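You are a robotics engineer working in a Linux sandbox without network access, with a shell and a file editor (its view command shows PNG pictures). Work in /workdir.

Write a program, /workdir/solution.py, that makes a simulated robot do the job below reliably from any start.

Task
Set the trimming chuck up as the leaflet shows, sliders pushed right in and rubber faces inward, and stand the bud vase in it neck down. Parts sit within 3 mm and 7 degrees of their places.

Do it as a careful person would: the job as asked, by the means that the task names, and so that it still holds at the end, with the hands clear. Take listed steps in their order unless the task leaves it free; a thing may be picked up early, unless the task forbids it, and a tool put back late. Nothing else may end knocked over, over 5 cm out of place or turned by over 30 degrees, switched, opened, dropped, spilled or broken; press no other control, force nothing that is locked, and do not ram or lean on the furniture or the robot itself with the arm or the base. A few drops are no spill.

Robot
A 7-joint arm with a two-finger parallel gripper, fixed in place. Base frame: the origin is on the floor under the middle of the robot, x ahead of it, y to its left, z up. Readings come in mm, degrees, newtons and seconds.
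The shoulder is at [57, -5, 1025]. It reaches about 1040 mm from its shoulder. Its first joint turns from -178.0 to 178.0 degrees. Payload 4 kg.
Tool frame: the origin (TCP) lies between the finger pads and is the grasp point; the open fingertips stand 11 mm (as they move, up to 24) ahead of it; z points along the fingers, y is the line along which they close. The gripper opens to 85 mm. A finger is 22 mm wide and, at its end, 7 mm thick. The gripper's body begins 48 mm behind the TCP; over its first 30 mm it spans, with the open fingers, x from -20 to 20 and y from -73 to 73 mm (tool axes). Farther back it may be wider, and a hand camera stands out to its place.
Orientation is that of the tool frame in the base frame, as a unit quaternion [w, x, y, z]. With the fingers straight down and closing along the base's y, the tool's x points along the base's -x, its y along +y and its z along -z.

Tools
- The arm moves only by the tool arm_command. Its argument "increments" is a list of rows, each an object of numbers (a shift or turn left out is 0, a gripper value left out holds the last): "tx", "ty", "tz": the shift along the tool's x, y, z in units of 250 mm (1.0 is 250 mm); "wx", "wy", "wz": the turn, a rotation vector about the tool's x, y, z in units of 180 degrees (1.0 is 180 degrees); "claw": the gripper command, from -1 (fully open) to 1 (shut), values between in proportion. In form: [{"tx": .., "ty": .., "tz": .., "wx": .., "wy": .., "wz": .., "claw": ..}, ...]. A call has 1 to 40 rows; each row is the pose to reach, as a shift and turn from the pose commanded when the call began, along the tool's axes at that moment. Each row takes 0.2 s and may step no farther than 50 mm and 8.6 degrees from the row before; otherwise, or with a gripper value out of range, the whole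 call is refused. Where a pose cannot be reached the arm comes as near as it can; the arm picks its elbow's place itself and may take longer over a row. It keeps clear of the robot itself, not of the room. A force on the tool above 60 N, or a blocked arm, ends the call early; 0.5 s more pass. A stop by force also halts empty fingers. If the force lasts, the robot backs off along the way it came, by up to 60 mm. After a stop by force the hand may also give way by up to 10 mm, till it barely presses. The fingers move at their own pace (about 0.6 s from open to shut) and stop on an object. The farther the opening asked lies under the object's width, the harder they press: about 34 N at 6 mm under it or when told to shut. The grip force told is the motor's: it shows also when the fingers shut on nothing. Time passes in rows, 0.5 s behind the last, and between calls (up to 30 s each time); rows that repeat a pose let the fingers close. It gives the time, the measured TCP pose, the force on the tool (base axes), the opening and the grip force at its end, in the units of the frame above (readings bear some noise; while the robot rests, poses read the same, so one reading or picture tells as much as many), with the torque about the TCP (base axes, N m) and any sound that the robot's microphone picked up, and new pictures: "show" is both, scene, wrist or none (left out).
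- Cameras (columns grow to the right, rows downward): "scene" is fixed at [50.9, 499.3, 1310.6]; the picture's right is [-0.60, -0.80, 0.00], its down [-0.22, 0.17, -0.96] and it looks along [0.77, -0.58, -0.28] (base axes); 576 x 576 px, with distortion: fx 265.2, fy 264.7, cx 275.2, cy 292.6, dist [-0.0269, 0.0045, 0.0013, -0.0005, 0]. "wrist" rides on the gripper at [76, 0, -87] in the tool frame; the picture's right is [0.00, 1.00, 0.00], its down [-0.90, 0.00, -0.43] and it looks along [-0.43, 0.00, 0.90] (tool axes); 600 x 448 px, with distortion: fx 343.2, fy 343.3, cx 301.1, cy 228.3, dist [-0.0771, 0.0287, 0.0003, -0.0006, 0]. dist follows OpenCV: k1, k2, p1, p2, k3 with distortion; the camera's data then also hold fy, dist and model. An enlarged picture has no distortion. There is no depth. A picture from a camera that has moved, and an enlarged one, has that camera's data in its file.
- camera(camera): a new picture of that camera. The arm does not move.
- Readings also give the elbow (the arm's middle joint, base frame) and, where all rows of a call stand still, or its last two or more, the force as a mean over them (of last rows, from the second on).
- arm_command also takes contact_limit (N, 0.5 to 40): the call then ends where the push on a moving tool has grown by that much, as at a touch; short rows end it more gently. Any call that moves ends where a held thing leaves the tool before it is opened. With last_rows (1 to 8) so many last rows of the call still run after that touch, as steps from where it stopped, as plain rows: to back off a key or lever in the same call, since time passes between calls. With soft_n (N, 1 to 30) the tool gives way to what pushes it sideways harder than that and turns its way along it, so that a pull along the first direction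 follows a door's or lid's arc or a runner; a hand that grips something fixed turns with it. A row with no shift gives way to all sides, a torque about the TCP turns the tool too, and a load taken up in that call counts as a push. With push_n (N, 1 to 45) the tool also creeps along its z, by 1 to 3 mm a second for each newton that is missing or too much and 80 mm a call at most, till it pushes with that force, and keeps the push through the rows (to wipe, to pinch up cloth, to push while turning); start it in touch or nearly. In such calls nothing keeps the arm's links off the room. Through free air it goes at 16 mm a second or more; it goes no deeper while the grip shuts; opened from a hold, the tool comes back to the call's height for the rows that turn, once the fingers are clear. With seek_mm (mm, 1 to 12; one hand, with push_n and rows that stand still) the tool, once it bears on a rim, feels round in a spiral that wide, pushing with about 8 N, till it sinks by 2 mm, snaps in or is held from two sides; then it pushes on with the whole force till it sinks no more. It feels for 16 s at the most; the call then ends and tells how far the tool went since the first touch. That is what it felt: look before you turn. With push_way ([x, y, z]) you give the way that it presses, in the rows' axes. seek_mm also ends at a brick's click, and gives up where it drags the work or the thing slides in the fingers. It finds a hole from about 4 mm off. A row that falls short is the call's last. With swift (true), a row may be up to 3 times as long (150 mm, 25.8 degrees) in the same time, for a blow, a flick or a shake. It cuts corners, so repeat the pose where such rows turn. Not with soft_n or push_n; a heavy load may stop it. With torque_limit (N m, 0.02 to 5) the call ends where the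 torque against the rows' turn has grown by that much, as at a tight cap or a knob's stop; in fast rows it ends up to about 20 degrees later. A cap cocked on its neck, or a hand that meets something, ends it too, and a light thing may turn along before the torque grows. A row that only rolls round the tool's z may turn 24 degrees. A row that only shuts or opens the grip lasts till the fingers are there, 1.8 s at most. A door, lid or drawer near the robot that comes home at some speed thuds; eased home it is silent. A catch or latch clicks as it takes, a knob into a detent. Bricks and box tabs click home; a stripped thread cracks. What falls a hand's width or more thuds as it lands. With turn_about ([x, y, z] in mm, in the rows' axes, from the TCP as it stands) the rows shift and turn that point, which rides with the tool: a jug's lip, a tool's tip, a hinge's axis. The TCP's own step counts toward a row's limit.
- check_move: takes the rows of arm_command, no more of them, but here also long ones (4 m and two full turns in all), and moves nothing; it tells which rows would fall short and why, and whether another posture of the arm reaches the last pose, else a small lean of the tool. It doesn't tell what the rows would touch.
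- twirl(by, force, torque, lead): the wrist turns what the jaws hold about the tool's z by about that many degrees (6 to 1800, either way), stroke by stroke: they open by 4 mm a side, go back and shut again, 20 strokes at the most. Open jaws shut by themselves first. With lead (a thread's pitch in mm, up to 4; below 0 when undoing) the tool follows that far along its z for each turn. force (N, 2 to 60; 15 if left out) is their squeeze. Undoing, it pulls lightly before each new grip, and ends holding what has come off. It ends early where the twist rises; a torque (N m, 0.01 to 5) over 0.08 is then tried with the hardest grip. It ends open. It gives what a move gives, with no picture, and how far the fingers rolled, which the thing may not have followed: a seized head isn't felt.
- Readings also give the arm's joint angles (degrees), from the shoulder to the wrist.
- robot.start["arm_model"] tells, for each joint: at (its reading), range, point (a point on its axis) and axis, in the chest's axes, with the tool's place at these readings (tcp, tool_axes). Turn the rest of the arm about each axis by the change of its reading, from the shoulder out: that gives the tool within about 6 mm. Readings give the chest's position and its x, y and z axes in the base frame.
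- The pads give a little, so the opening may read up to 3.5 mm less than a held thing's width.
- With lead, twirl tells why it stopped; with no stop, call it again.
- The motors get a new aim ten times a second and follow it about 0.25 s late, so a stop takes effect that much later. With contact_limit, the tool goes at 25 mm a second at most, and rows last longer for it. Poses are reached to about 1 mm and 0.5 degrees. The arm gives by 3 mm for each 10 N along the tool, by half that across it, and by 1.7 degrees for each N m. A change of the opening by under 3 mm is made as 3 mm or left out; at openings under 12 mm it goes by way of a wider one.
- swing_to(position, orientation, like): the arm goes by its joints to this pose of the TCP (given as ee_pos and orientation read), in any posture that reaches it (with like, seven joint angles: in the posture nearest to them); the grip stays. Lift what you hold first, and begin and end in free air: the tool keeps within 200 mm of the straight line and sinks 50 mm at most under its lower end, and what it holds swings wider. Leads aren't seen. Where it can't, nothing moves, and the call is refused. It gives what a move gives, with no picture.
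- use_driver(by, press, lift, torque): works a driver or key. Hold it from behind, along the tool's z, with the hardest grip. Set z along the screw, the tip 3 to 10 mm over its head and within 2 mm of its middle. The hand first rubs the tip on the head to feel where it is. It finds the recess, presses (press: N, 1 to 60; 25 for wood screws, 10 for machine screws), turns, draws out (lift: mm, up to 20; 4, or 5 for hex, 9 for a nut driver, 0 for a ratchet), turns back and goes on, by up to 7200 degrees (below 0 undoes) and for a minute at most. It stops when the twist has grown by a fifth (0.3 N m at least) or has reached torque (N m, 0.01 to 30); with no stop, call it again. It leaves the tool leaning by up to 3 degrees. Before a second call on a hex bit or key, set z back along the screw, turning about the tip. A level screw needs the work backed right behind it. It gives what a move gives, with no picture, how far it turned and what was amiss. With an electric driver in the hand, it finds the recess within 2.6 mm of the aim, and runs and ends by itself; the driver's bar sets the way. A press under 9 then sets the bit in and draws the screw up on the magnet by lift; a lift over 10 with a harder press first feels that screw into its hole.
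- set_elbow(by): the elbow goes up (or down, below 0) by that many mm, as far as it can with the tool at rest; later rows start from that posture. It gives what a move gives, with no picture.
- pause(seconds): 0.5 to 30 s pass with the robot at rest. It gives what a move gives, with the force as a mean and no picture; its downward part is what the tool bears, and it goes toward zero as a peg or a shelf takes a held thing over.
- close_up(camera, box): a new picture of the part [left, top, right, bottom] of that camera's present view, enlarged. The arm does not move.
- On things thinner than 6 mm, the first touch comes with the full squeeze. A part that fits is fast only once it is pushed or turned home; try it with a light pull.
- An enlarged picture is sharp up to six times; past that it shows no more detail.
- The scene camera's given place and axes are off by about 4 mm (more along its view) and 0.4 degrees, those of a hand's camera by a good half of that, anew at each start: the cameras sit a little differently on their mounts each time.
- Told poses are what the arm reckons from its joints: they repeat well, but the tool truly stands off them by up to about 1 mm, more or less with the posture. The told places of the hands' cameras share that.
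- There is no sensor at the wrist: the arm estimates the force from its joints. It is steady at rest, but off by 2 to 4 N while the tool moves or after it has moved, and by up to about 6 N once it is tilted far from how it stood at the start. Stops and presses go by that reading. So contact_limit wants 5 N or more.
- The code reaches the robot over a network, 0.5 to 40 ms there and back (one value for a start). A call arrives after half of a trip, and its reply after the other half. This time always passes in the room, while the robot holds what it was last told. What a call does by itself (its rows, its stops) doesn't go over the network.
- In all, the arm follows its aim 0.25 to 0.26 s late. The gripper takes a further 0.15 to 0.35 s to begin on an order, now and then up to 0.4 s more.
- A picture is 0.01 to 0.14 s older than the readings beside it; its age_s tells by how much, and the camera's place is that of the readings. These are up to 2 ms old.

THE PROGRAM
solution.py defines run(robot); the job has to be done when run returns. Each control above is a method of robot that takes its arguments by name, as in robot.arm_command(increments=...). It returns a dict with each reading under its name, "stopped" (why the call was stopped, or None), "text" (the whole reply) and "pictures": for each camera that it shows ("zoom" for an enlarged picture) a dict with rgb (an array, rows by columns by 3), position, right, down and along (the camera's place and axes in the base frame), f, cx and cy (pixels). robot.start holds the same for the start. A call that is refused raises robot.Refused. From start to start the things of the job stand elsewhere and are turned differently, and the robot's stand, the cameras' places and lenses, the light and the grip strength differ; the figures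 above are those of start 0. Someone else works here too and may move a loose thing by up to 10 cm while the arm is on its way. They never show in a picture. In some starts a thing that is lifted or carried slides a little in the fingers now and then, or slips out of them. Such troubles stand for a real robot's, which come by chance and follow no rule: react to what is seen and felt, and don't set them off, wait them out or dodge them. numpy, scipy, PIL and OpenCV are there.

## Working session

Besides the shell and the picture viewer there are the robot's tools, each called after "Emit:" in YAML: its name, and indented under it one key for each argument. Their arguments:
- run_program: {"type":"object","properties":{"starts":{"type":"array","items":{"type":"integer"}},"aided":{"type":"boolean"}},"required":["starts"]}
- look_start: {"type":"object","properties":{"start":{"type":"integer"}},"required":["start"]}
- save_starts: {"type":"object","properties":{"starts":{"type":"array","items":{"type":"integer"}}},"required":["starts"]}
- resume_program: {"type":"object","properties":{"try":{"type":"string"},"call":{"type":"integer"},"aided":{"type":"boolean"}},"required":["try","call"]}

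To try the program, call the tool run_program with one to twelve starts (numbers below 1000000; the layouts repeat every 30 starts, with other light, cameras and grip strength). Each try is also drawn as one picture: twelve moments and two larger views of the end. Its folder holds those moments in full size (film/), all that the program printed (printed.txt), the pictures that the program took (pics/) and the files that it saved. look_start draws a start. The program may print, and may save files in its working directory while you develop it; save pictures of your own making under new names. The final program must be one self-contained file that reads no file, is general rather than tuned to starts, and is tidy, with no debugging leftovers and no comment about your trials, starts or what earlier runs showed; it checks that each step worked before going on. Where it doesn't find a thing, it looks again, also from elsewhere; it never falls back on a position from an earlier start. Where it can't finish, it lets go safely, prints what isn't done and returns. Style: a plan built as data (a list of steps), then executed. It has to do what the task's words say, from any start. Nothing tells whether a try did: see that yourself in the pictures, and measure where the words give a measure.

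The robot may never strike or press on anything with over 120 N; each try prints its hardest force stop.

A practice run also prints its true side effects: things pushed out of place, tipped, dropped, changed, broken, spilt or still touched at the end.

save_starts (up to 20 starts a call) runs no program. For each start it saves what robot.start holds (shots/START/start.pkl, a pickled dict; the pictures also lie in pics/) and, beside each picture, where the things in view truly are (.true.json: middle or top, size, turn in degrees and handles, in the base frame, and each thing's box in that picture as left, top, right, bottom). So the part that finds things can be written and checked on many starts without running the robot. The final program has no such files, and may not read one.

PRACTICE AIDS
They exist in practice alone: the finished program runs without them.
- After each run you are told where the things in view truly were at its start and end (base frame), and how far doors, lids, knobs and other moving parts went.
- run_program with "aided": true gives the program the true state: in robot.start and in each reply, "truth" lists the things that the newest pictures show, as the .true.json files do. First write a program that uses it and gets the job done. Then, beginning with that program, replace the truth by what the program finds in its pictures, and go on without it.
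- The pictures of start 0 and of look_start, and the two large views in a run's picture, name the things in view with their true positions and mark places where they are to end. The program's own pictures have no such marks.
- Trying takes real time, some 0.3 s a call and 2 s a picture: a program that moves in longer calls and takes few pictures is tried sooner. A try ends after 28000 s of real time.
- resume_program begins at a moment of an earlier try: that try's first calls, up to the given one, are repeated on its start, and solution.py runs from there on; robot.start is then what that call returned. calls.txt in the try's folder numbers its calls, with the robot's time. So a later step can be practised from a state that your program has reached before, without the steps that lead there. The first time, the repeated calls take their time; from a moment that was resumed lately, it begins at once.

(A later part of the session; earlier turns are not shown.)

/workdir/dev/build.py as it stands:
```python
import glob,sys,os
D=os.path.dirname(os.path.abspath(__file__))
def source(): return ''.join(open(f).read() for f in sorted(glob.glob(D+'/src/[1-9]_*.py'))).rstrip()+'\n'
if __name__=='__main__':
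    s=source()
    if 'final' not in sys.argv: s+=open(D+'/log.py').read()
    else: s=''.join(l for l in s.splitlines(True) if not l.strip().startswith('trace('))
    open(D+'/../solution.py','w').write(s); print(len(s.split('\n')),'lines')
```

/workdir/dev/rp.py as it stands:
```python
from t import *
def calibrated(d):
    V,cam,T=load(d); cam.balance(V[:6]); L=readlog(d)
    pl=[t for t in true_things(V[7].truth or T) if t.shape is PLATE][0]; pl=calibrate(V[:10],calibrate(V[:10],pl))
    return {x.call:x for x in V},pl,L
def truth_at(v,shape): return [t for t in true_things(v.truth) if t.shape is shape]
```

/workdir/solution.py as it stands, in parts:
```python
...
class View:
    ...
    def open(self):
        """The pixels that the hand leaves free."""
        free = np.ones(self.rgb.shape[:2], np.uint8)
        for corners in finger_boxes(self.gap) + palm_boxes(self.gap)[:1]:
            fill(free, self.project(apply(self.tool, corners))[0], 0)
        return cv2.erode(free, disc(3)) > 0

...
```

```bash
cd /workdir; sed -n 261,520p dev/src/8_job.py; cat truth.txt | head -70; cat dev/ed.py dev/ev.py
```

```text
        if goal.shape is SLIDER:
            home = Thing(SLIDER, goal.pose @ shift(SLOT_HOME - SLOT_MOUTH))
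            costs = np.maximum(costs, space.sites(home, grasps, PLACE_HOVER)[0])
        return costs

    def choose(self, goal):
        """The best way to bring one of the loose parts to the goal, if need be by way of the table."""
        shape, space = goal.shape, self.space()
        grasps, parts = grasps_of(shape), [thing for thing in self.loose if thing.shape is shape]
        if not parts:
            raise Trouble(f'no loose {shape.name} is in sight')
        parts = [part for part in parts if norm((part.middle - self.plate.middle)[:2]) < PLATE_RADIUS + 10] or parts
        own = np.array([grasp.cost for grasp in grasps])
        picks = [self.space(part).sites(part, grasps, PICK_HOVER) for part in parts]
        taking = np.array([costs for costs, _ in picks]) + own
        direct = onward = self.placing_costs(goal, grasps)
        parks, parking = [], np.zeros((0, len(grasps)))
        if (taking + direct).min() > 6:
            parks = self.parks(shape)
            sites = np.array([space.sites(park, grasps, PICK_HOVER)[0] for park in parks])
            for _ in range(3):
                parking = sites + (sites + own + onward).min(1, keepdims=True) + 2
                onward = np.minimum(direct, parking.min(0))
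        if (taking + onward).min() == np.inf:
            return self.way_out(parts)
        part, grasp = np.unravel_index((taking + onward).argmin(), taking.shape)
        park = parks[parking[:, grasp].argmin()] if onward[grasp] < direct[grasp] else None
        trace('choose', parts[part].middle, 'cost', taking[part, grasp], onward[grasp], 'width', grasps[grasp].width, 'lean', np.degrees(np.arccos(np.clip(-grasps[grasp].pose[2, 2], -1, 1))), park and park.middle)
        return Move(Thing(shape, picks[part][1][grasp]), grasps[grasp], park is None, park)

    def way_out(self, parts):
        """A way to bring a hemmed-in part into the open."""
        best = np.inf, None
        for part in parts:
            space = self.space(part)
            for grasp in rough_grasps(part):
                cost = grasp.cost + space.site_cost(part.pose @ grasp.pose, grasp.width, PICK_HOVER)
                if cost < best[0]:
                    best = cost, Move(part, grasp, False)
        if best[1] is None:
            raise Trouble(f'no {parts[0].shape.name} can be reached')
        trace('way out', best[0], best[1].grasp.width, best[1].grasp.cost)
        return best[1]

    def pose_for(self, goals, hover):
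        """Of the goals for the held part, and their like poses, the one that suits the hand best."""
        space, grip = self.space(), inv(self.held.pose)
        options = [(goal.pose @ like, 2.0 * (not goal.upright)) for goal in goals for like in goal.shape.likes]
        costs = [cost + space.site_cost(pose @ grip, self.width, hover) + 0.002 * apart(pose @ grip, self.arm.aim)[1]
                 for pose, cost in options]
        if min(costs) == np.inf:
            raise Trouble(f'the {self.held.shape.name} cannot be set down with this grip')
        return options[np.argmin(costs)][0]

    # handling

    def take(self, thing, grasp):
        """Grips a part, after a close look at it."""
        arm, shape = self.arm, thing.shape
        arm.grip(grasp.width + OPENING)
        self.travel(shift(z=PICK_HOVER) @ thing.pose @ grasp.pose)
        hand = self.look_again(thing).pose @ grasp.pose
        arm.go(shift(z=PICK_HOVER - 10) @ hand)
        for _ in range(2):
            if arm.aim[2, 3] > hand[2, 3] + 1:
                arm.feel((0, 0, hand[2, 3] - arm.aim[2, 3]), 7)
        if arm.aim[2, 3] > hand[2, 3] + 3:
            raise Trouble(f'the fingers met something on their way to the {shape.name}')
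        arm.grip(0)
        trace('gripped', arm.gap, arm.pose[:3, 3] - hand[:3, 3])
        if not min(shape.holds[0][1], grasp.width) - 3.5 < arm.gap < grasp.width + 3.5:
            raise Trouble(f'the fingers missed the {shape.name}')
        self.loose = [other for other in self.loose if other in self.things(thing)]
        slip = (hand[:3, 3] - arm.pose[:3, 3]) @ hand[:3, :3] * (1, 0, 1)
        self.held, self.width = Thing(shape, shift(*slip) @ inv(grasp.pose)), round(arm.gap)

    def lower(self, pose):
        """Lowers the held part to a pose, till it bears; tells whether it got there."""
        hand = pose @ inv(self.held.pose)
        self.arm.go(shift(z=self.arm.aim[2, 3] - hand[2, 3] - 4) @ hand)
        touched = self.arm.feel((0, 0, hand[2, 3] - 14 - self.arm.aim[2, 3]), 7)
        self.check_hold()
        trace('lowered', touched, self.arm.pose[:3, 3] - hand[:3, 3])
        return touched and abs(self.arm.pose[2, 3] - hand[2, 3]) < 7

    def let_go(self):
        self.arm.grip(self.width + OPENING)
        self.held = None
        self.rise(PICK_HOVER)

    def set_aside(self, park=None):
        """Sets the held part down on the table."""
        shape = self.held.shape
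        pose = self.pose_for([park] if park else self.parks(shape), PICK_HOVER)
        self.travel(shift(z=PLACE_HOVER) @ pose @ inv(self.held.pose))
        if not self.arm.feel((0, 0, -PLACE_HOVER - 20), 7):
            raise Trouble(f'the {shape.name} does not bear on the table')
        self.loose.append(Thing(shape, pose))
        self.let_go()

    def fetch(self, shape, place):
        """Takes a part so that it can go to a place on the plate."""
        for _ in range(4):
            move = self.choose(self.on_plate(shape, place))
            self.take(move.thing, move.grasp)
            if move.direct:
                self.look_at_hold(lifted=False)
            self.rise(PICK_HOVER)
            self.check_hold()
            if move.direct:
                return
            self.set_aside(move.park)
        raise Trouble(f'no good grip on the {shape.name} was found')

    def insert(self, place):
        """Lowers the held part to a place on the plate, looking anew whenever it sticks."""
        shape = self.held.shape
        hover = shift(z=VASE_HOVER if shape is VASE else PLACE_HOVER)
        like = inv(self.plate.pose @ place) @ self.pose_for([self.on_plate(shape, place)], hover[2, 3])
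        self.travel(hover @ self.plate.pose @ place @ like @ inv(self.held.pose))
        for nudge in NUDGES:
            for _ in range(3):
                self.look_at_plate()
                self.look_at_hold()
                above = hover @ self.plate.pose @ place @ like @ inv(self.held.pose)
                if max(apart(above, self.arm.aim)) < 5:
                    break
                self.arm.go(above)
            if self.lower(self.plate.pose @ place @ shift(*nudge) @ like):
                return
            self.rise(above[2, 3] - self.arm.aim[2, 3])
        raise Trouble(f'the {shape.name} does not go into its place')

    def push_home(self, slot):
        """Pushes the held slider along its slot till it meets the hub."""
        home = self.plate.pose @ seat(SLIDER, slot)
        outward = home[:3, 0]

        def way_left():
            return (self.carried().middle - home[:3, 3]) @ outward

        for easing in ((0, 0, 1.0), (3, 0.7, 0.5), (3, -1.4, 0.5), (3, 0.7, -1.5)):
            self.arm.go(shift(*home[:3, :3] @ easing) @ self.arm.aim)
            self.arm.feel(-outward * (way_left() + 6), 8)
            trace('pushed', way_left())
            if way_left() < 3:
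                break
        strained = (self.arm.pose[:3, 3] - self.arm.aim[:3, 3]) @ outward
        self.arm.go(shift(*outward * (strained - 1)) @ self.arm.aim)

    def free_hand(self):
        """Sets down what is still held, and lifts the hand clear."""
        if self.held and self.arm.gap > self.width - 4:
            self.rise(PICK_HOVER)
            self.set_aside()
        elif self.plate is None:
            self.rise(SURVEY_HEIGHT - self.arm.aim[2, 3])
            self.arm.swing(shift(480, 0, SURVEY_HEIGHT) @ DOWN, ELBOW_UP)
        else:
            self.held = None
            if self.arm.gap > 3:
                self.arm.grip(self.arm.gap + 8)
            self.rise(np.clip(SURVEY_HEIGHT - self.arm.aim[2, 3], 0, PICK_HOVER))

    # the steps

    def slide_in(self, shape, slot):
        """Lowers a slider into its slot's mouth and pushes it right in."""
        if (shape, slot) in self.fitted:
            slider, grasps = self.on_plate(shape, self.fitted.pop((shape, slot))), grasps_of(shape)
            costs, poses = self.space().sites(slider, grasps, PICK_HOVER)
            costs += self.space().sites(self.on_plate(shape, seat(shape, slot)), grasps, PICK_HOVER)[0]
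            if costs.min() == np.inf:
                raise Trouble('the slider cannot be reached in its slot')
            self.loose.append(slider)
            best = (costs + [grasp.cost for grasp in grasps]).argmin()
            self.take(Thing(shape, poses[best]), grasps[best])
        else:
            self.fetch(shape, self.place_for(shape, slot))
            self.insert(self.place_for(shape, slot))
        self.push_home(slot)
        self.let_go()

    def set_on(self, shape, slot):
        """Lowers a part into its place from above; one that sits there badly is taken off first."""
        if (shape, slot) in self.fitted:
            self.loose.append(self.on_plate(shape, self.fitted.pop((shape, slot))))
        self.fetch(shape, self.place_for(shape, slot))
        self.insert(self.place_for(shape, slot))
        self.let_go()


# ----------------------------------------------------------------------------------------- plan

class Step(NamedTuple):
    words: str
    action: Callable
    part: Shape
    slot: int


PLAN = [
    *(Step(f'push slider {slot + 1} right in', Job.slide_in, SLIDER, slot) for slot in range(3)),
    *(Step(f'stand a rod in slider {slot + 1}', Job.set_on, ROD, slot) for slot in range(3)),
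    *(Step(f'put a jaw on rod {slot + 1}, rubber face inward', Job.set_on, JAW, slot) for slot in range(3)),
    Step('stand the vase neck down between the jaws', Job.set_on, VASE, 0),
]
ROUNDS = 10         # each trouble starts a new round, with a new look at the whole bench


def pending(job):
    return [step for step in PLAN if not job.in_place(step.part, step.slot)]


def work(job):
    """Looks at the bench, does the steps that are open, checking each, and looks at the result."""
    job.free_hand()
    job.survey()
    for step in pending(job):
        trace('STEP', step.words)
        step.action(job, step.part, step.slot)
        job.confirm(step.part, step.slot)
    job.arm.grip(85)
    job.inspect(job.views_of(apply(job.plate.pose, CHUCK), PLATE_VIEWS))
    if pending(job):
        raise Trouble('not all parts are seen in their places')


def run(robot):
    job = Job(robot)
    for _ in range(ROUNDS):
        try:
            work(job)
            print('Done: the chuck is set up and the vase stands in it.')
            return
        except (Trouble, robot.Refused) as trouble:
            print(f'Trouble: {trouble}.')
            trace('TROUBLE', trouble)
    try:
        job.free_hand()
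    except (Trouble, robot.Refused) as trouble:
        print(f'The hand could not be freed: {trouble}.')
    print('Not done:', '; '.join(step.words for step in pending(job)))
== 0 [353.3, -257.9, 1038.4] [0.0, 0.0, 1.0, -0.001] [-32.6, 12.0, 11.1, 94.5, -2.3, 73.7, -136.0] [-0.1, -0.3, 1024.7] [  50.9  499.3 1310.6] [ 0.7658 -0.5807 -0.2763]
    chuck jaw [571.0, 279.0, 754.0] [38.0, 22.0, 28.0] 166.0 0 [740.0, 768.0]
    chuck jaw [727.0, 342.0, 754.0] [38.0, 22.0, 28.0] 91.0 0 [740.0, 768.0]
    chuck jaw [556.0, 94.0, 754.0] [38.0, 22.0, 28.0] -78.0 0 [740.0, 768.0]
    chuck plate [720.0, 105.0, 753.0] [230.0, 230.0, 27.0] -90.0 0 [740.0, 767.0]
    chuck slider [649.0, 336.0, 758.0] [32.0, 30.0, 36.0] 144.0 0 [740.0, 776.0]
    chuck slider [627.0, 279.0, 758.0] [32.0, 30.0, 36.0] -1.0 0 [740.0, 776.0]
    chuck slider [800.0, 269.0, 758.0] [32.0, 30.0, 36.0] 52.0 0 [740.0, 776.0]
    rod block [585.0, -134.0, 752.0] [115.0, 46.0, 24.0] -80.0 0 [740.0, 764.0]
    square rod [578.0, -98.0, 781.0] [10.0, 10.0, 70.0] -80.0 0 [746.0, 816.0]
    square rod [585.0, -134.0, 781.0] [10.0, 10.0, 70.0] -80.0 0 [746.0, 816.0]
    square rod [591.0, -169.0, 781.0] [10.0, 10.0, 70.0] -80.0 0 [746.0, 816.0]
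    upturned bud vase [731.0, -120.0, 793.0] [56.0, 56.0, 106.0] -54.0 0 [740.0, 846.0]
== 1 [511.8, 19.2, 1003.1] [0.0, 0.0, 1.0, 0.0] [-32.4, 32.3, -57.0, 86.2, 27.5, 76.4, 153.0] [-0.2, 0.2, 1024.8] [  50.8 -499.4 1310.3] [ 0.6916  0.4369 -0.5752]
    bisque collar [595.0, -140.0, 755.0] [68.0, 68.0, 30.0] -90.0 0 [740.0, 770.0]
    chuck jaw [421.0, 285.0, 754.0] [38.0, 22.0, 28.0] -131.0 0 [740.0, 768.0]
    chuck jaw [547.0, 267.0, 754.0] [38.0, 22.0, 28.0] 105.0 0 [740.0, 768.0]
    chuck jaw [720.0, 322.0, 754.0] [38.0, 22.0, 28.0] -56.0 0 [740.0, 768.0]
    chuck plate [534.0, 78.0, 753.0] [230.0, 230.0, 27.0] -87.0 0 [740.0, 767.0]
    chuck slider [489.0, 317.0, 758.0] [32.0, 30.0, 36.0] -157.0 0 [740.0, 776.0]
    chuck slider [620.0, 257.0, 758.0] [32.0, 30.0, 36.0] -144.0 0 [740.0, 776.0]
    chuck slider [680.0, 236.0, 758.0] [32.0, 30.0, 36.0] 175.0 0 [740.0, 776.0]
    leaflet [825.0, 55.0, 873.0] [420.0, 193.0, 265.0] -90.0 0 [740.0, 1005.0]
    rod block [476.0, -181.0, 752.0] [115.0, 46.0, 24.0] -118.0 0 [740.0, 764.0]
    square rod [493.0, -149.0, 781.0] [10.0, 10.0, 70.0] -118.0 0 [746.0, 816.0]
    square rod [476.0, -181.0, 781.0] [10.0, 10.0, 70.0] -118.0 0 [746.0, 816.0]
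    square rod [459.0, -212.0, 781.0] [10.0, 10.0, 70.0] -118.0 0 [746.0, 816.0]
    torn screen [600.0, -320.0, 760.0] [115.0, 115.0, 40.0] -90.0 0 [740.0, 780.0]
    upturned bud vase [675.0, -153.0, 793.0] [56.0, 56.0, 106.0] 56.0 0 [740.0, 846.0]
== 2 [472.6, 199.0, 1030.9] [0.0, -0.001, 1.0, 0.0] [-0.4, 26.6, -40.8, 81.7, 17.4, 78.1, 139.1] [-0.0, -0.3, 1024.7] [  50.8  649.2 1310.4] [ 0.5861 -0.6379 -0.4996]
    bisque collar [643.0, -53.0, 755.0] [68.0, 68.0, 30.0] -65.0 0 [740.0, 770.0]
    chuck jaw [601.0, 376.0, 754.0] [38.0, 22.0, 28.0] 163.0 0 [740.0, 768.0]
    chuck jaw [477.0, 415.0, 754.0] [38.0, 22.0, 28.0] -173.0 0 [740.0, 768.0]
    chuck jaw [747.0, 331.0, 754.0] [38.0, 22.0, 28.0] -32.0 0 [740.0, 768.0]
    chuck plate [676.0, 156.0, 753.0] [230.0, 230.0, 27.0] -89.0 0 [740.0, 767.0]
    chuck slider [700.0, 417.0, 758.0] [32.0, 30.0, 36.0] 10.0 0 [740.0, 776.0]
    chuck slider [666.0, 309.0, 758.0] [32.0, 30.0, 36.0] -93.0 0 [740.0, 776.0]
    chuck slider [782.0, 389.0, 758.0] [32.0, 30.0, 36.0] 28.0 0 [740.0, 776.0]
    rod block [503.0, -42.0, 752.0] [115.0, 46.0, 24.0] -119.0 0 [740.0, 764.0]
    square rod [520.0, -10.0, 781.0] [10.0, 10.0, 70.0] -119.0 0 [746.0, 816.0]
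    square rod [503.0, -42.0, 781.0] [10.0, 10.0, 70.0] -119.0 0 [746.0, 816.0]
    square rod [485.0, -73.0, 781.0] [10.0, 10.0, 70.0] -119.0 0 [746.0, 816.0]
    upturned bud vase [699.0, -70.0, 793.0] [56.0, 56.0, 106.0] 68.0 0 [740.0, 846.0]
== 3 [390.7, 242.5, 997.4] [0.0, -0.001, 1.0, 0.0] [20.7, 18.0, -20.4, 95.5, 6.6, 67.7, 137.3] [0.0, -0.1, 1024.8] [  50.4 -649.  1470.4] [ 0.3452  0.7795 -0.5228]
    chuck jaw [429.0, 232.0, 754.0] [38.0, 22.0, 28.0] 18.0 0 [740.0, 768.0]
    chuck jaw [479.0, 360.0, 754.0] [38.0, 22.0, 28.0] -127.0 0 [740.0, 768.0]
    chuck jaw [719.0, 350.0, 754.0] [38.0, 22.0, 28.0] 35.0 0 [740.0, 768.0]
    chuck plate [620.0, 155.0, 753.0] [230.0, 230.0, 27.0] -90.0 0 [740.0, 767.0]
    chuck slider [572.0, 392.0, 758.0] [32.0, 30.0, 36.0] -143.0 0 [740.0, 776.0]
    chuck slider [548.0, 319.0, 758.0] [32.0, 30.0, 36.0] 55.0 0 [740.0, 776.0]
    chuck slider [638.0, 326.0, 758.0] [32.0, 30.0, 36.0] 32.0 0 [740.0, 776.0]
    rod block [479.0, -72.0, 752.0] [115.0, 46.0, 24.0] -103.0 0 [740.0, 764.0]
    square rod [487.0, -37.0, 781.0] [10.0, 10.0, 70.0] -103.0 0 [746.0, 816.0]
    square rod [479.0, -72.0, 781.0] [10.0, 10.0, 70.0] -103.0 0 [746.0, 816.0]
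    square rod [471.0, -107.0, 781.0] [10.0, 10.0, 70.0] -103.0 0 [746.0, 816.0]
    upturned bud vase [769.0, -79.0, 793.0] [56.0, 56.0, 106.0] -8.0 0 [740.0, 846.0]
== 4 [429.3, -125.9, 1076.4] [0.0, 0.0, 1.0, 0.001] [12.4, 12.1, 39.8, 89.5, -7.9, 81.1, -152.1] [-0.0, -0.0, 1024.9] [ 220.4 -649.2 1310.1] [ 0.3135  0.6554 -0.6871]
    bisque collar [645.0, -40.0, 755.0] [68.0, 68.0, 30.0] -90.0 0 [740.0, 770.0]
    chuck jaw [418.0, 163.0, 754.0] [38.0, 22.0, 28.0] -56.0 0 [740.0, 768.0]
    chuck jaw [471.0, 333.0, 754.0] [38.0, 22.0, 28.0] -147.0 0 [740.0, 768.0]
    chuck jaw [551.0, 328.0, 754.0] [38.0, 22.0, 28.0] -114.0 0 [740.0, 768.0]
    chuck plate [637.0, 164.0, 753.0] [230.0, 230.0, 27.0] -94.0 0 [740.0, 767.0]
    chuck slider [448.0, 389.0, 758.0] [32.0, 30.0, 36.0] 65.0 0 [740.0, 776.0]
    chuck slider [687.0, 336.0, 758.0] [32.0, 30.0, 36.0] 142.0 0 [740.0, 776.0]
    chuck slider [619.0, 372.0, 758.0] [32.0, 30.0, 36.0] 156.0 0 [740.0, 776.0]
    rod block [457.0, -32.0, 752.0] [115.0, 46.0, 24.0] -98.0 0 [740.0, 764.0]
    square rod [462.0, 4.0, 781.0] [10.0, 10.0, 70.0] -98.0 0 [746.0, 816.0]
    square rod [457.0, -32.0, 781.0] [10.0, 10.0, 70.0] -98.0 0 [746.0, 816.0]
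    square rod [452.0, -67.0, 781.0] [10.0, 10.0, 70.0] -98.0 0 [746.0, 816.0]
    upturned bud vase [586.0, -32.0, 793.0] [56.0, 56.0, 106.0] -145.0 0 [740.0, 846.0]
import glob
def sub(old,new,count=1):
    fs=[f for f in glob.glob('/workdir/dev/src/[1-9]_*.py') if old in open(f).read()]
    assert len(fs)==1,(len(fs),old[:80]); s=open(fs[0]).read(); assert count!=1 or s.count(old)==1,(s.count(old),old[:80])
    open(fs[0],'w').write(s.replace(old,new))
def fn(name,new):
    """Replaces a function or method."""
    import re
    hit=[]
    for f in glob.glob('/workdir/dev/src/[1-9]_*.py'):
        s=open(f).read()
        for m in re.finditer(r'^( *)def %s\('%name,s,re.M): hit.append((f,s,m))
    assert len(hit)==1,(name,len(hit)); f,s,m=hit[0]; ind=len(m[1])
    lines=s[m.start():].split('\n'); n=1
    while n<len(lines) and (not lines[n].strip() or len(lines[n])-len(lines[n].lstrip())>ind): n+=1
    while not lines[n-1].strip(): n-=1
    rest='\n'.join(lines[n:])
    open(f,'w').write(s[:m.start()]+(new.strip('\n')+'\n'+rest if new else rest.lstrip('\n')))
from t import *
# final true errors of aided runs, relative to the plate
for d in sorted(sum((glob.glob('/workdir/runs/'+a+'*') for a in sys.argv[1:]),[]),key=lambda d:(d.split('_start')[0],int(d.split('start')[1]))):
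    T=[]
    with open(d+'/log.pkl','rb') as f:
        R=[]
        while True:
            try: R.append(pickle.load(f)[2].get('truth'))
            except EOFError: break
    for t in [t for t in R if t][::-1][:8]:
        for o in t:
            if o['name'] in NAMES and not any(q['name']==o['name'] and norm(np.subtract(q['centre'],o['centre']))<9 for q in T): T.append(o)
    pl=[o for o in T if o['name']=='chuck plate'][0]; P=shift(*pl['centre'][:2],740)@turn(z=pl['yaw']+30); out=[]; worst=0
    for s in (SLIDER,ROD,JAW,VASE):
        for k in range(1 if s is VASE else 3):
            g=P@seat(s,k); m=apply(g,s.middle); c=[o for o in T if NAMES[o['name']] is s]
            if not c: out.append('?'); continue
            o=min(c,key=lambda o:norm(o['centre']-m)); per={SLIDER:180,ROD:90,JAW:360,VASE:1e-9}[s]
            yaw=(o['yaw']-heading(g[:,0])+per/2)%per-per/2
            out.append('%s%.1f/%d%s'%(s.name[0],norm(o['centre']-m),o['tilt'],'y%.0f'%yaw if abs(yaw)>1.5 else ''))
    print(os.path.basename(d),len(R),*out,'| troubles',open(d+'/trace.txt').read().count('TROUBLE'))
```

```bash
cd /workdir; python3 dev/build.py; python3 -c "import ast;ast.parse(open('solution.py').read())"; python3 -m pyflakes solution.py 2>/dev/null | head; ls runs | tail -20; cat dev/t.py; cat dev/show.py dev/f1.py
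```

```text
1570 lines
014_start50
014_start53
014_start58
014_start60
014_start89
015_start0
016_start0
016_start1
016_start2
016_start3
017_start10
017_start11
017_start12
017_start13
017_start4
017_start5
017_start6
017_start7
017_start8
017_start9
import sys,os,pickle,glob,time
sys.path.insert(0,os.path.dirname(os.path.abspath(__file__)))
import build
open('/workdir/dev/sol.py','w').write(build.source())
from sol import *
import sol
from mont import mont
np.set_printoptions(suppress=True,linewidth=200,precision=2,legacy='1.25')
def readlog(d):
    L=[]
    with open(d+'/log.pkl','rb') as f:
        while True:
            try: n,kw,r=pickle.load(f)
            except (EOFError,pickle.UnpicklingError): break
            for p in (r.get('pictures') or {}).values(): p['rgb']=cv2.imdecode(p['rgb'],1)
            L.append((n,kw,r))
    return L
def tool(r):
    w,x,y,z=r['orientation']; return frame(Rotation.from_quat([x,y,z,w]).as_matrix(),r['ee_pos'])
NAMES={'chuck plate':PLATE,'chuck slider':SLIDER,'square rod':ROD,'chuck jaw':JAW,'rod block':BLOCK,'upturned bud vase':VASE}
def true_things(T):
    out=[]
    for o in T:
        s=NAMES.get(o['name'])
        if s: out.append(Thing(s,shift(*o['centre'][:2],o['foot_top_z'][0])@turn(z=o['yaw']+(30 if s is PLATE else 0))))
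    return out
def load(d):
    L=readlog(d); r=L[0][2]; cam=Camera(inv(tool(r))@picture_pose(r['pictures']['wrist'])); V=[]; truth={}; last=r
    for i,(n,kw,r) in enumerate(L):
        if 'ee_pos' in r: last=r
        for o in r.get('truth') or []: truth[(o['name'],*(np.array(o['centre'])//1))]=o
        if n in('camera','close_up'):
            v=View(r['pictures']['wrist' if n=='camera' else 'zoom'],tool(last),last['finger_gap'],cam); v.call=i; v.zoom=n=='close_up'; v.truth=r.get('truth'); V.append(v)
    T=[]
    for o in truth.values():
        if not any(q['name']==o['name'] and norm(np.subtract(q['centre'],o['centre']))<4 for q in T): T.append(o)
    return V,cam,T
def bgr(v): return np.clip(v.rgb[:,:,::-1],0,255).astype(np.uint8).copy()
def draw(v,things,im=None,col=(255,0,255),sc=1):
    im=cv2.resize(bgr(v),None,fx=sc,fy=sc,interpolation=cv2.INTER_CUBIC) if im is None else im
    for t in things:
        P,_=v.visible(t.shape,t.pose,[o for o in things if o is not t])
        for u in v.project(apply(t.pose,P))[0]:
            u=(u+.5)*sc-.5; cv2.circle(im,(int(round(u[0])),int(round(u[1]))),0 if sc==1 and not v.zoom else 1,col,-1)
    return im
def maskim(v):
    im=np.full(v.rgb.shape,90,np.uint8)
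    for k,c in dict(dark=(0,0,0),green=(0,150,0),pale=(255,255,0),wood=(0,255,255),orange=(0,100,255),blue=(255,0,0)).items(): im[v.masks[k]]=c
    im[~v.open]=im[~v.open]//2+np.array([100,0,100],np.uint8)
    return im
SURV=sorted(glob.glob('/workdir/runs/014_*'))

def _trace(*a):
    def f(x):
        if isinstance(x, np.ndarray): return '[' + ' '.join('%.1f' % v for v in x.ravel()) + ']'
        return '%.2f' % x if isinstance(x, (float, np.floating)) else str(x)
    if sol.VERB: print('   ',*map(f,a))
sol.trace=_trace; sol.VERB=True
class End(Exception): pass
class Replay:
    """Gives back the logged pictures in order, with the readings that went with them."""
    class Refused(Exception): pass
    def __init__(s,d): s.L=readlog(d); s.start=s.L[0][2]; s.i=0; s.last=s.start
    def __getattr__(s,name):
        def call(**kw):
            if s.i+1>=len(s.L): raise End()
            if name in('camera','close_up'):
                while s.L[s.i+1][0] not in('camera','close_up'):
                    s.i+=1
                    if s.i+1>=len(s.L): raise End()
            elif s.L[s.i+1][0] in('camera','close_up'): return s.last
            s.i+=1; r=s.L[s.i][2]
            if 'ee_pos' in r: s.last=r
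            return r
        return call
def offline(d):
    """A Job that has surveyed, from the first ten logged pictures."""
    V,cam,T=load(d); L=readlog(d)
    class R: start=L[0][2]
    job=Job(R); job.arm.camera=cam; job.arm.grip=lambda g:None; n=[0]
    def sweep(st): n[0]+=1; return V[:6] if n[0]==1 else []
    job.sweep=sweep; job.plate_views=lambda:V[6:10]; job.survey(); job.wider=n[0]>1
    return job,V,T
from t import *
# show.py run scale cols calls...
d=glob.glob('/workdir/runs/'+sys.argv[1]+'*')[0]; sc=float(sys.argv[2]); cols=int(sys.argv[3]); L=readlog(d); ims=[]
for c in map(int,sys.argv[4:]):
    while not L[c][2].get('pictures'): c+=1
    p=list(L[c][2]['pictures'].values())[0]; im=cv2.resize(p['rgb'][:,:,::-1].copy(),None,fx=sc,fy=sc,interpolation=cv2.INTER_AREA)
    im=cv2.resize(im,(int(600*sc),int(448*sc))); cv2.putText(im,str(c),(4,16),0,.5,(0,0,255),2); ims.append(im)
while len(ims)%cols: ims.append(ims[0]*0)
cv2.imwrite('/workdir/pics/a.png',np.vstack([np.hstack(ims[i:i+cols]) for i in range(0,len(ims),cols)]))
from rp import *
def resurvey(d,after):
    """The job as after a later survey that began after that call."""
    V,cam,T=load(d); L=readlog(d)
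    class R: start=L[0][2]
    job=Job(R); job.arm.camera=cam; job.arm.grip=lambda g:None
    def feed(W):
        n=[0]; W=list(W); wide=[v for v in W[:20] if not v.zoom]
        def sweep(st): n[0]+=1; return wide[:6] if n[0]==1 else (wide[6:13] if len(wide)>=13 else [])
        job.sweep=sweep; job.views_of=lambda p,st:W[6:10] if len(st)>1 else [W[10]]*W[10].zoom
        def tr(*a): sol.trace0(*[terr(x,W[:12]) if isinstance(x,Thing) else x for x in a])
        sol.trace=tr
    sol.VERB=False; feed(V); job.survey(); sol.VERB=True
    for a in after:
        W=[v for v in V if v.call>a]; W=W[[v.zoom for v in W].index(False):]; feed(W); t0=time.time(); job.survey(); print('   time %.0f'%(time.time()-t0),[(k[0].name,k[1]) for k in job.fitted])
    return job,W
sol.trace0=sol.trace
def terr(x,W):
    T=[o for v in W for o in v.truth or [] if NAMES.get(o['name']) is x.shape]; tilt=np.degrees(np.arccos(np.clip(x.pose[2,2],-1,1)))
    if not T: return '%s@%s'%(x.shape.name,x.middle.round())
    o=min(T,key=lambda o:norm(o['centre']-x.middle)); return '%s%.1f t%.0f/%d'%(x.shape.name[0],norm(x.middle-o['centre']),tilt,o['tilt'])
if __name__=='__main__':
    job,W=resurvey(glob.glob('/workdir/runs/'+sys.argv[1])[0],list(map(int,sys.argv[2:])))
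    ims=[cv2.resize(draw(v,job.things()[1:]),(400,299)) for v in W[6:9]]+[cv2.resize(v.masks['steel'].astype(np.uint8)*255,(400,299))[:,:,None].repeat(3,2) for v in (W[2],W[6],W[7])]
    cv2.imwrite('/workdir/pics/a.png',np.vstack([np.hstack(ims[:3]),np.hstack(ims[3:])]))
```

Emit:
run_program:
  starts: [7,14,15,16,28,29]
  aided: true

```text
start 7: the program ran to its end; ended at 415 s after 307 calls; force stops 0; side effects: none; picture: runs/018_start7/film.png
truly, at the start (base frame, mm): chuck plate middle [586.0, 211.0, 753.0], turned -178.0 degrees; chuck slider middle [366.0, 378.0, 758.0], turned 96.0 degrees; square rod middle [478.0, 43.0, 781.0], turned -101.0 degrees; chuck jaw middle [417.0, 444.0, 754.0], turned 145.0 degrees; chuck slider middle [587.0, 455.0, 758.0], turned 104.0 degrees; square rod middle [471.0, 8.0, 781.0], turned -101.0 degrees; chuck jaw middle [488.0, 410.0, 754.0], turned 111.0 degrees; chuck slider middle [572.0, 381.0, 758.0], turned -22.0 degrees; square rod middle [465.0, -27.0, 781.0], turned -101.0 degrees; chuck jaw middle [634.0, 398.0, 754.0], turned 11.0 degrees; upturned bud vase middle [597.0, 12.0, 799.0], turned -118.0 degrees
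truly, at the end (base frame, mm): chuck plate middle [586.0, 211.0, 753.0], turned -178.0 degrees; chuck slider middle [583.0, 268.0, 770.0], turned 92.0 degrees; square rod middle [538.0, 181.0, 803.0], turned -148.0 degrees; chuck jaw middle [583.0, 259.0, 836.0], turned 92.0 degrees; chuck slider middle [538.0, 181.0, 770.0], turned 32.0 degrees; square rod middle [583.0, 268.0, 803.0], turned -88.0 degrees; chuck jaw middle [626.0, 190.0, 836.0], turned -28.0 degrees; chuck slider middle [636.0, 185.0, 770.0], turned -28.0 degrees; chuck jaw middle [545.0, 185.0, 836.0], turned -148.0 degrees; upturned bud vase middle [584.0, 212.0, 820.0], turned -116.0 degrees; leaflet middle [828.0, 139.0, 873.0], turned -88.0 degrees; bisque collar middle [597.0, 12.0, 755.0], turned -118.0 degrees; rod block middle [471.0, 8.0, 752.0], turned -101.0 degrees
Trouble: the slider is not seen in its place.
Trouble: stopped in row 9: the held thing left the tool; the commanded pose is now the measured one.
Trouble: the vase cannot be set down with this grip.
Done: the chuck is set up and the vase stands in it.

start 14: the program ran to its end; ended at 271 s after 203 calls; force stops 0; side effects: none; picture: runs/018_start14/film.png
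truly, at the start (base frame, mm): chuck plate middle [598.0, 101.0, 753.0], turned -91.0 degrees; chuck slider middle [480.0, 263.0, 758.0], turned -26.0 degrees; square rod middle [485.0, -68.0, 781.0], turned -97.0 degrees; chuck jaw middle [568.0, 355.0, 754.0], turned 118.0 degrees; chuck slider middle [618.0, 263.0, 758.0], turned -153.0 degrees; square rod middle [481.0, -104.0, 781.0], turned -97.0 degrees; chuck jaw middle [442.0, 122.0, 754.0], turned -111.0 degrees; chuck slider middle [714.0, 286.0, 758.0], turned 99.0 degrees; square rod middle [476.0, -140.0, 781.0], turned -97.0 degrees; chuck jaw middle [659.0, 361.0, 754.0], turned 52.0 degrees; upturned bud vase middle [726.0, -123.0, 793.0], turned 9.0 degrees; rod block middle [481.0, -104.0, 752.0], turned -97.0 degrees
truly, at the end (base frame, mm): chuck plate middle [598.0, 100.0, 753.0], turned -90.0 degrees; chuck slider middle [541.0, 100.0, 770.0], turned -1.0 degrees; chuck jaw middle [621.0, 140.0, 835.0], turned 59.0 degrees; chuck slider middle [627.0, 149.0, 770.0], turned -121.0 degrees; square rod middle [541.0, 100.0, 803.0], turned -91.0 degrees; chuck jaw middle [549.0, 100.0, 836.0], turned 179.0 degrees; chuck slider middle [626.0, 52.0, 770.0], turned -61.0 degrees; chuck jaw middle [622.0, 60.0, 836.0], turned -61.0 degrees; upturned bud vase middle [596.0, 100.0, 820.0], turned 9.0 degrees; bisque collar middle [645.0, -90.0, 755.0], turned -90.0 degrees; leaflet middle [875.0, 105.0, 873.0], turned -90.0 degrees; rod block middle [479.0, -104.0, 752.0], turned -97.0 degrees
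Done: the chuck is set up and the vase stands in it.

start 15: the program ran to its end; ended at 328 s after 237 calls; force stops 0; side effects: none; picture: runs/018_start15/film.png
truly, at the start (base frame, mm): chuck plate middle [665.0, 157.0, 753.0], turned -4.0 degrees; chuck slider middle [606.0, 415.0, 758.0], turned -163.0 degrees; square rod middle [488.0, -19.0, 781.0], turned -78.0 degrees; chuck jaw middle [460.0, 193.0, 754.0], turned 160.0 degrees; chuck slider middle [593.0, 344.0, 758.0], turned -10.0 degrees; square rod middle [496.0, -54.0, 781.0], turned -78.0 degrees; chuck jaw middle [765.0, 317.0, 754.0], turned 92.0 degrees; chuck slider middle [711.0, 406.0, 758.0], turned 25.0 degrees; square rod middle [503.0, -89.0, 781.0], turned -78.0 degrees; chuck jaw middle [537.0, 369.0, 754.0], turned 168.0 degrees; upturned bud vase middle [660.0, -44.0, 799.0], turned -93.0 degrees
truly, at the end (base frame, mm): chuck plate middle [665.0, 157.0, 753.0], turned -4.0 degrees; chuck slider middle [619.0, 189.0, 770.0], turned 146.0 degrees; square rod middle [662.0, 101.0, 803.0], turned -4.0 degrees; chuck jaw middle [627.0, 184.0, 836.0], turned 146.0 degrees; chuck slider middle [662.0, 101.0, 770.0], turned 86.0 degrees; square rod middle [620.0, 189.0, 803.0], turned -34.0 degrees; chuck jaw middle [662.0, 109.0, 836.0], turned -94.0 degrees; chuck slider middle [716.0, 182.0, 770.0], turned 26.0 degrees; square rod middle [716.0, 181.0, 803.0], turned -64.0 degrees; chuck jaw middle [708.0, 177.0, 836.0], turned 26.0 degrees; upturned bud vase middle [665.0, 156.0, 820.0], turned -94.0 degrees; leaflet middle [925.0, 155.0, 873.0], turned -90.0 degrees; bisque collar middle [660.0, -44.0, 755.0], turned -93.0 degrees; rod block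 middle [495.0, -54.0, 752.0], turned -78.0 degrees
Trouble: the vase cannot be set down with this grip.
Done: the chuck is set up and the vase stands in it.

start 16: the program ran to its end; ended at 231 s after 180 calls; force stops 0; side effects: chuck jaw is still touched; picture: runs/018_start16/film.png
truly, at the start (base frame, mm): chuck plate middle [720.0, 205.0, 753.0], turned -90.0 degrees; chuck slider middle [532.0, 299.0, 758.0], turned -63.0 degrees; square rod middle [550.0, 101.0, 781.0], turned -80.0 degrees; chuck jaw middle [557.0, 227.0, 754.0], turned 148.0 degrees; chuck slider middle [598.0, 394.0, 758.0], turned 13.0 degrees; square rod middle [556.0, 66.0, 781.0], turned -80.0 degrees; chuck jaw middle [548.0, 171.0, 754.0], turned -140.0 degrees; chuck slider middle [819.0, 363.0, 758.0], turned -21.0 degrees; square rod middle [563.0, 30.0, 781.0], turned -80.0 degrees; chuck jaw middle [799.0, 424.0, 754.0], turned -82.0 degrees; upturned bud vase middle [779.0, -52.0, 793.0], turned -142.0 degrees; rod block middle [556.0, 66.0, 752.0], turned -80.0 degrees; bisque collar middle [745.0, 10.0, 755.0], turned -90.0 degrees; red thumb nut middle [660.0, -265.0, 876.0], turned -90.0 degrees; torn screen middle [750.0, -170.0, 760.0], turned -90.0 degrees
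truly, at the end (base frame, mm): chuck plate middle [720.0, 205.0, 753.0], turned -90.0 degrees; chuck slider middle [664.0, 205.0, 770.0], turned 180.0 degrees; square rod middle [749.0, 157.0, 803.0], turned -150.0 degrees; chuck jaw middle [674.0, 206.0, 836.0], turned 180.0 degrees; chuck slider middle [748.0, 254.0, 770.0], turned 60.0 degrees; square rod middle [665.0, 205.0, 803.0], turned 0.0 degrees; chuck jaw middle [742.0, 245.0, 835.0], turned 60.0 degrees; chuck slider middle [749.0, 157.0, 770.0], turned -60.0 degrees; square rod middle [747.0, 253.0, 803.0], turned -30.0 degrees; chuck jaw middle [596.0, 282.0, 1304.0], turned -82.0 degrees; upturned bud vase middle [779.0, -52.0, 793.0], turned -142.0 degrees
Trouble: the jaw cannot be set down with this grip.
Trouble: the jaw cannot be set down with this grip.
Trouble: the jaw cannot be set down with this grip.
Trouble: the jaw cannot be set down with this grip.
Trouble: the jaw cannot be set down with this grip.
Trouble: the jaw cannot be set down with this grip.
Trouble: the jaw cannot be set down with this grip.
Trouble: the jaw cannot be set down with this grip.
Trouble: the jaw cannot be set down with this grip.
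Trouble: the jaw cannot be set down with this grip.
The hand could not be freed: row 2 steps farther than a row can; nothing moved.
Not done: put a jaw on rod 3, rubber face inward; stand the vase neck down between the jaws

start 28: the program ran to its end; ended at 377 s after 273 calls; force stops 0; side effects: none; picture: runs/018_start28/film.png
truly, at the start (base frame, mm): chuck plate middle [670.0, 155.0, 753.0], turned -90.0 degrees; chuck slider middle [577.0, 384.0, 758.0], turned -154.0 degrees; square rod middle [519.0, -16.0, 781.0], turned -56.0 degrees; chuck jaw middle [856.0, 409.0, 754.0], turned -132.0 degrees; chuck slider middle [514.0, 265.0, 758.0], turned -143.0 degrees; square rod middle [539.0, -46.0, 781.0], turned -56.0 degrees; chuck jaw middle [667.0, 329.0, 754.0], turned 57.0 degrees; chuck slider middle [645.0, 402.0, 758.0], turned 149.0 degrees; square rod middle [559.0, -76.0, 781.0], turned -56.0 degrees; chuck jaw middle [600.0, 309.0, 754.0], turned 29.0 degrees; upturned bud vase middle [778.0, -39.0, 793.0], turned 27.0 degrees
truly, at the end (base frame, mm): chuck plate middle [670.0, 155.0, 753.0], turned -90.0 degrees; chuck slider middle [614.0, 155.0, 770.0], turned -180.0 degrees; square rod middle [699.0, 107.0, 803.0], turned -60.0 degrees; chuck jaw middle [694.0, 115.0, 836.0], turned -60.0 degrees; chuck slider middle [698.0, 204.0, 770.0], turned -120.0 degrees; square rod middle [614.0, 156.0, 803.0], turned 0.0 degrees; chuck jaw middle [623.0, 156.0, 836.0], turned -180.0 degrees; chuck slider middle [699.0, 106.0, 770.0], turned 120.0 degrees; chuck jaw middle [693.0, 195.0, 836.0], turned 60.0 degrees; upturned bud vase middle [670.0, 155.0, 820.0], turned 77.0 degrees; leaflet middle [933.0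, 139.0, 873.0], turned -89.0 degrees; bisque collar middle [695.0, -40.0, 755.0], turned -90.0 degrees; rod block middle [539.0, -46.0, 752.0], turned -56.0 degrees
Trouble: stopped in row 1: the held thing left the tool; the commanded pose is now the measured one.
Trouble: the jaw is not where it was seen.
Done: the chuck is set up and the vase stands in it.

start 29: the program ran to its end; ended at 322 s after 233 calls; force stops 0; side effects: none; picture: runs/018_start29/film.png
truly, at the start (base frame, mm): chuck plate middle [513.0, 239.0, 753.0], turned -42.0 degrees; chuck slider middle [313.0, 354.0, 758.0], turned -135.0 degrees; square rod middle [532.0, 8.0, 781.0], turned -28.0 degrees; chuck jaw middle [237.0, 322.0, 754.0], turned -75.0 degrees; chuck slider middle [443.0, 464.0, 758.0], turned 17.0 degrees; square rod middle [564.0, -9.0, 781.0], turned -28.0 degrees; chuck jaw middle [374.0, 493.0, 754.0], turned 19.0 degrees; chuck slider middle [376.0, 377.0, 758.0], turned -143.0 degrees; square rod middle [596.0, -26.0, 781.0], turned -28.0 degrees; chuck jaw middle [545.0, 523.0, 754.0], turned 178.0 degrees; upturned bud vase middle [711.0, 149.0, 793.0], turned -90.0 degrees
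truly, at the end (base frame, mm): chuck plate middle [513.0, 239.0, 753.0], turned -42.0 degrees; chuck slider middle [568.0, 227.0, 770.0], turned 168.0 degrees; square rod middle [474.0, 197.0, 803.0], turned -42.0 degrees; chuck jaw middle [498.0, 284.0, 836.0], turned 107.0 degrees; chuck slider middle [474.0, 198.0, 770.0], turned 48.0 degrees; square rod middle [496.0, 292.0, 803.0], turned 18.0 degrees; chuck jaw middle [557.0, 230.0, 835.0], turned -12.0 degrees; chuck slider middle [495.0, 293.0, 770.0], turned -72.0 degrees; square rod middle [567.0, 228.0, 803.0], turned -12.0 degrees; chuck jaw middle [480.0, 203.0, 836.0], turned -132.0 degrees; upturned bud vase middle [511.0, 239.0, 820.0], turned -94.0 degrees; bisque collar middle [668.0, 118.0, 755.0], turned -19.0 degrees; leaflet middle [769.0, 384.0, 873.0], turned -50.0 degrees; rod block middle [562.0, -8.0, 752.0], turned -28.0 degrees
Trouble: the fingers missed the jaw.
Done: the chuck is set up and the vase stands in it.
```

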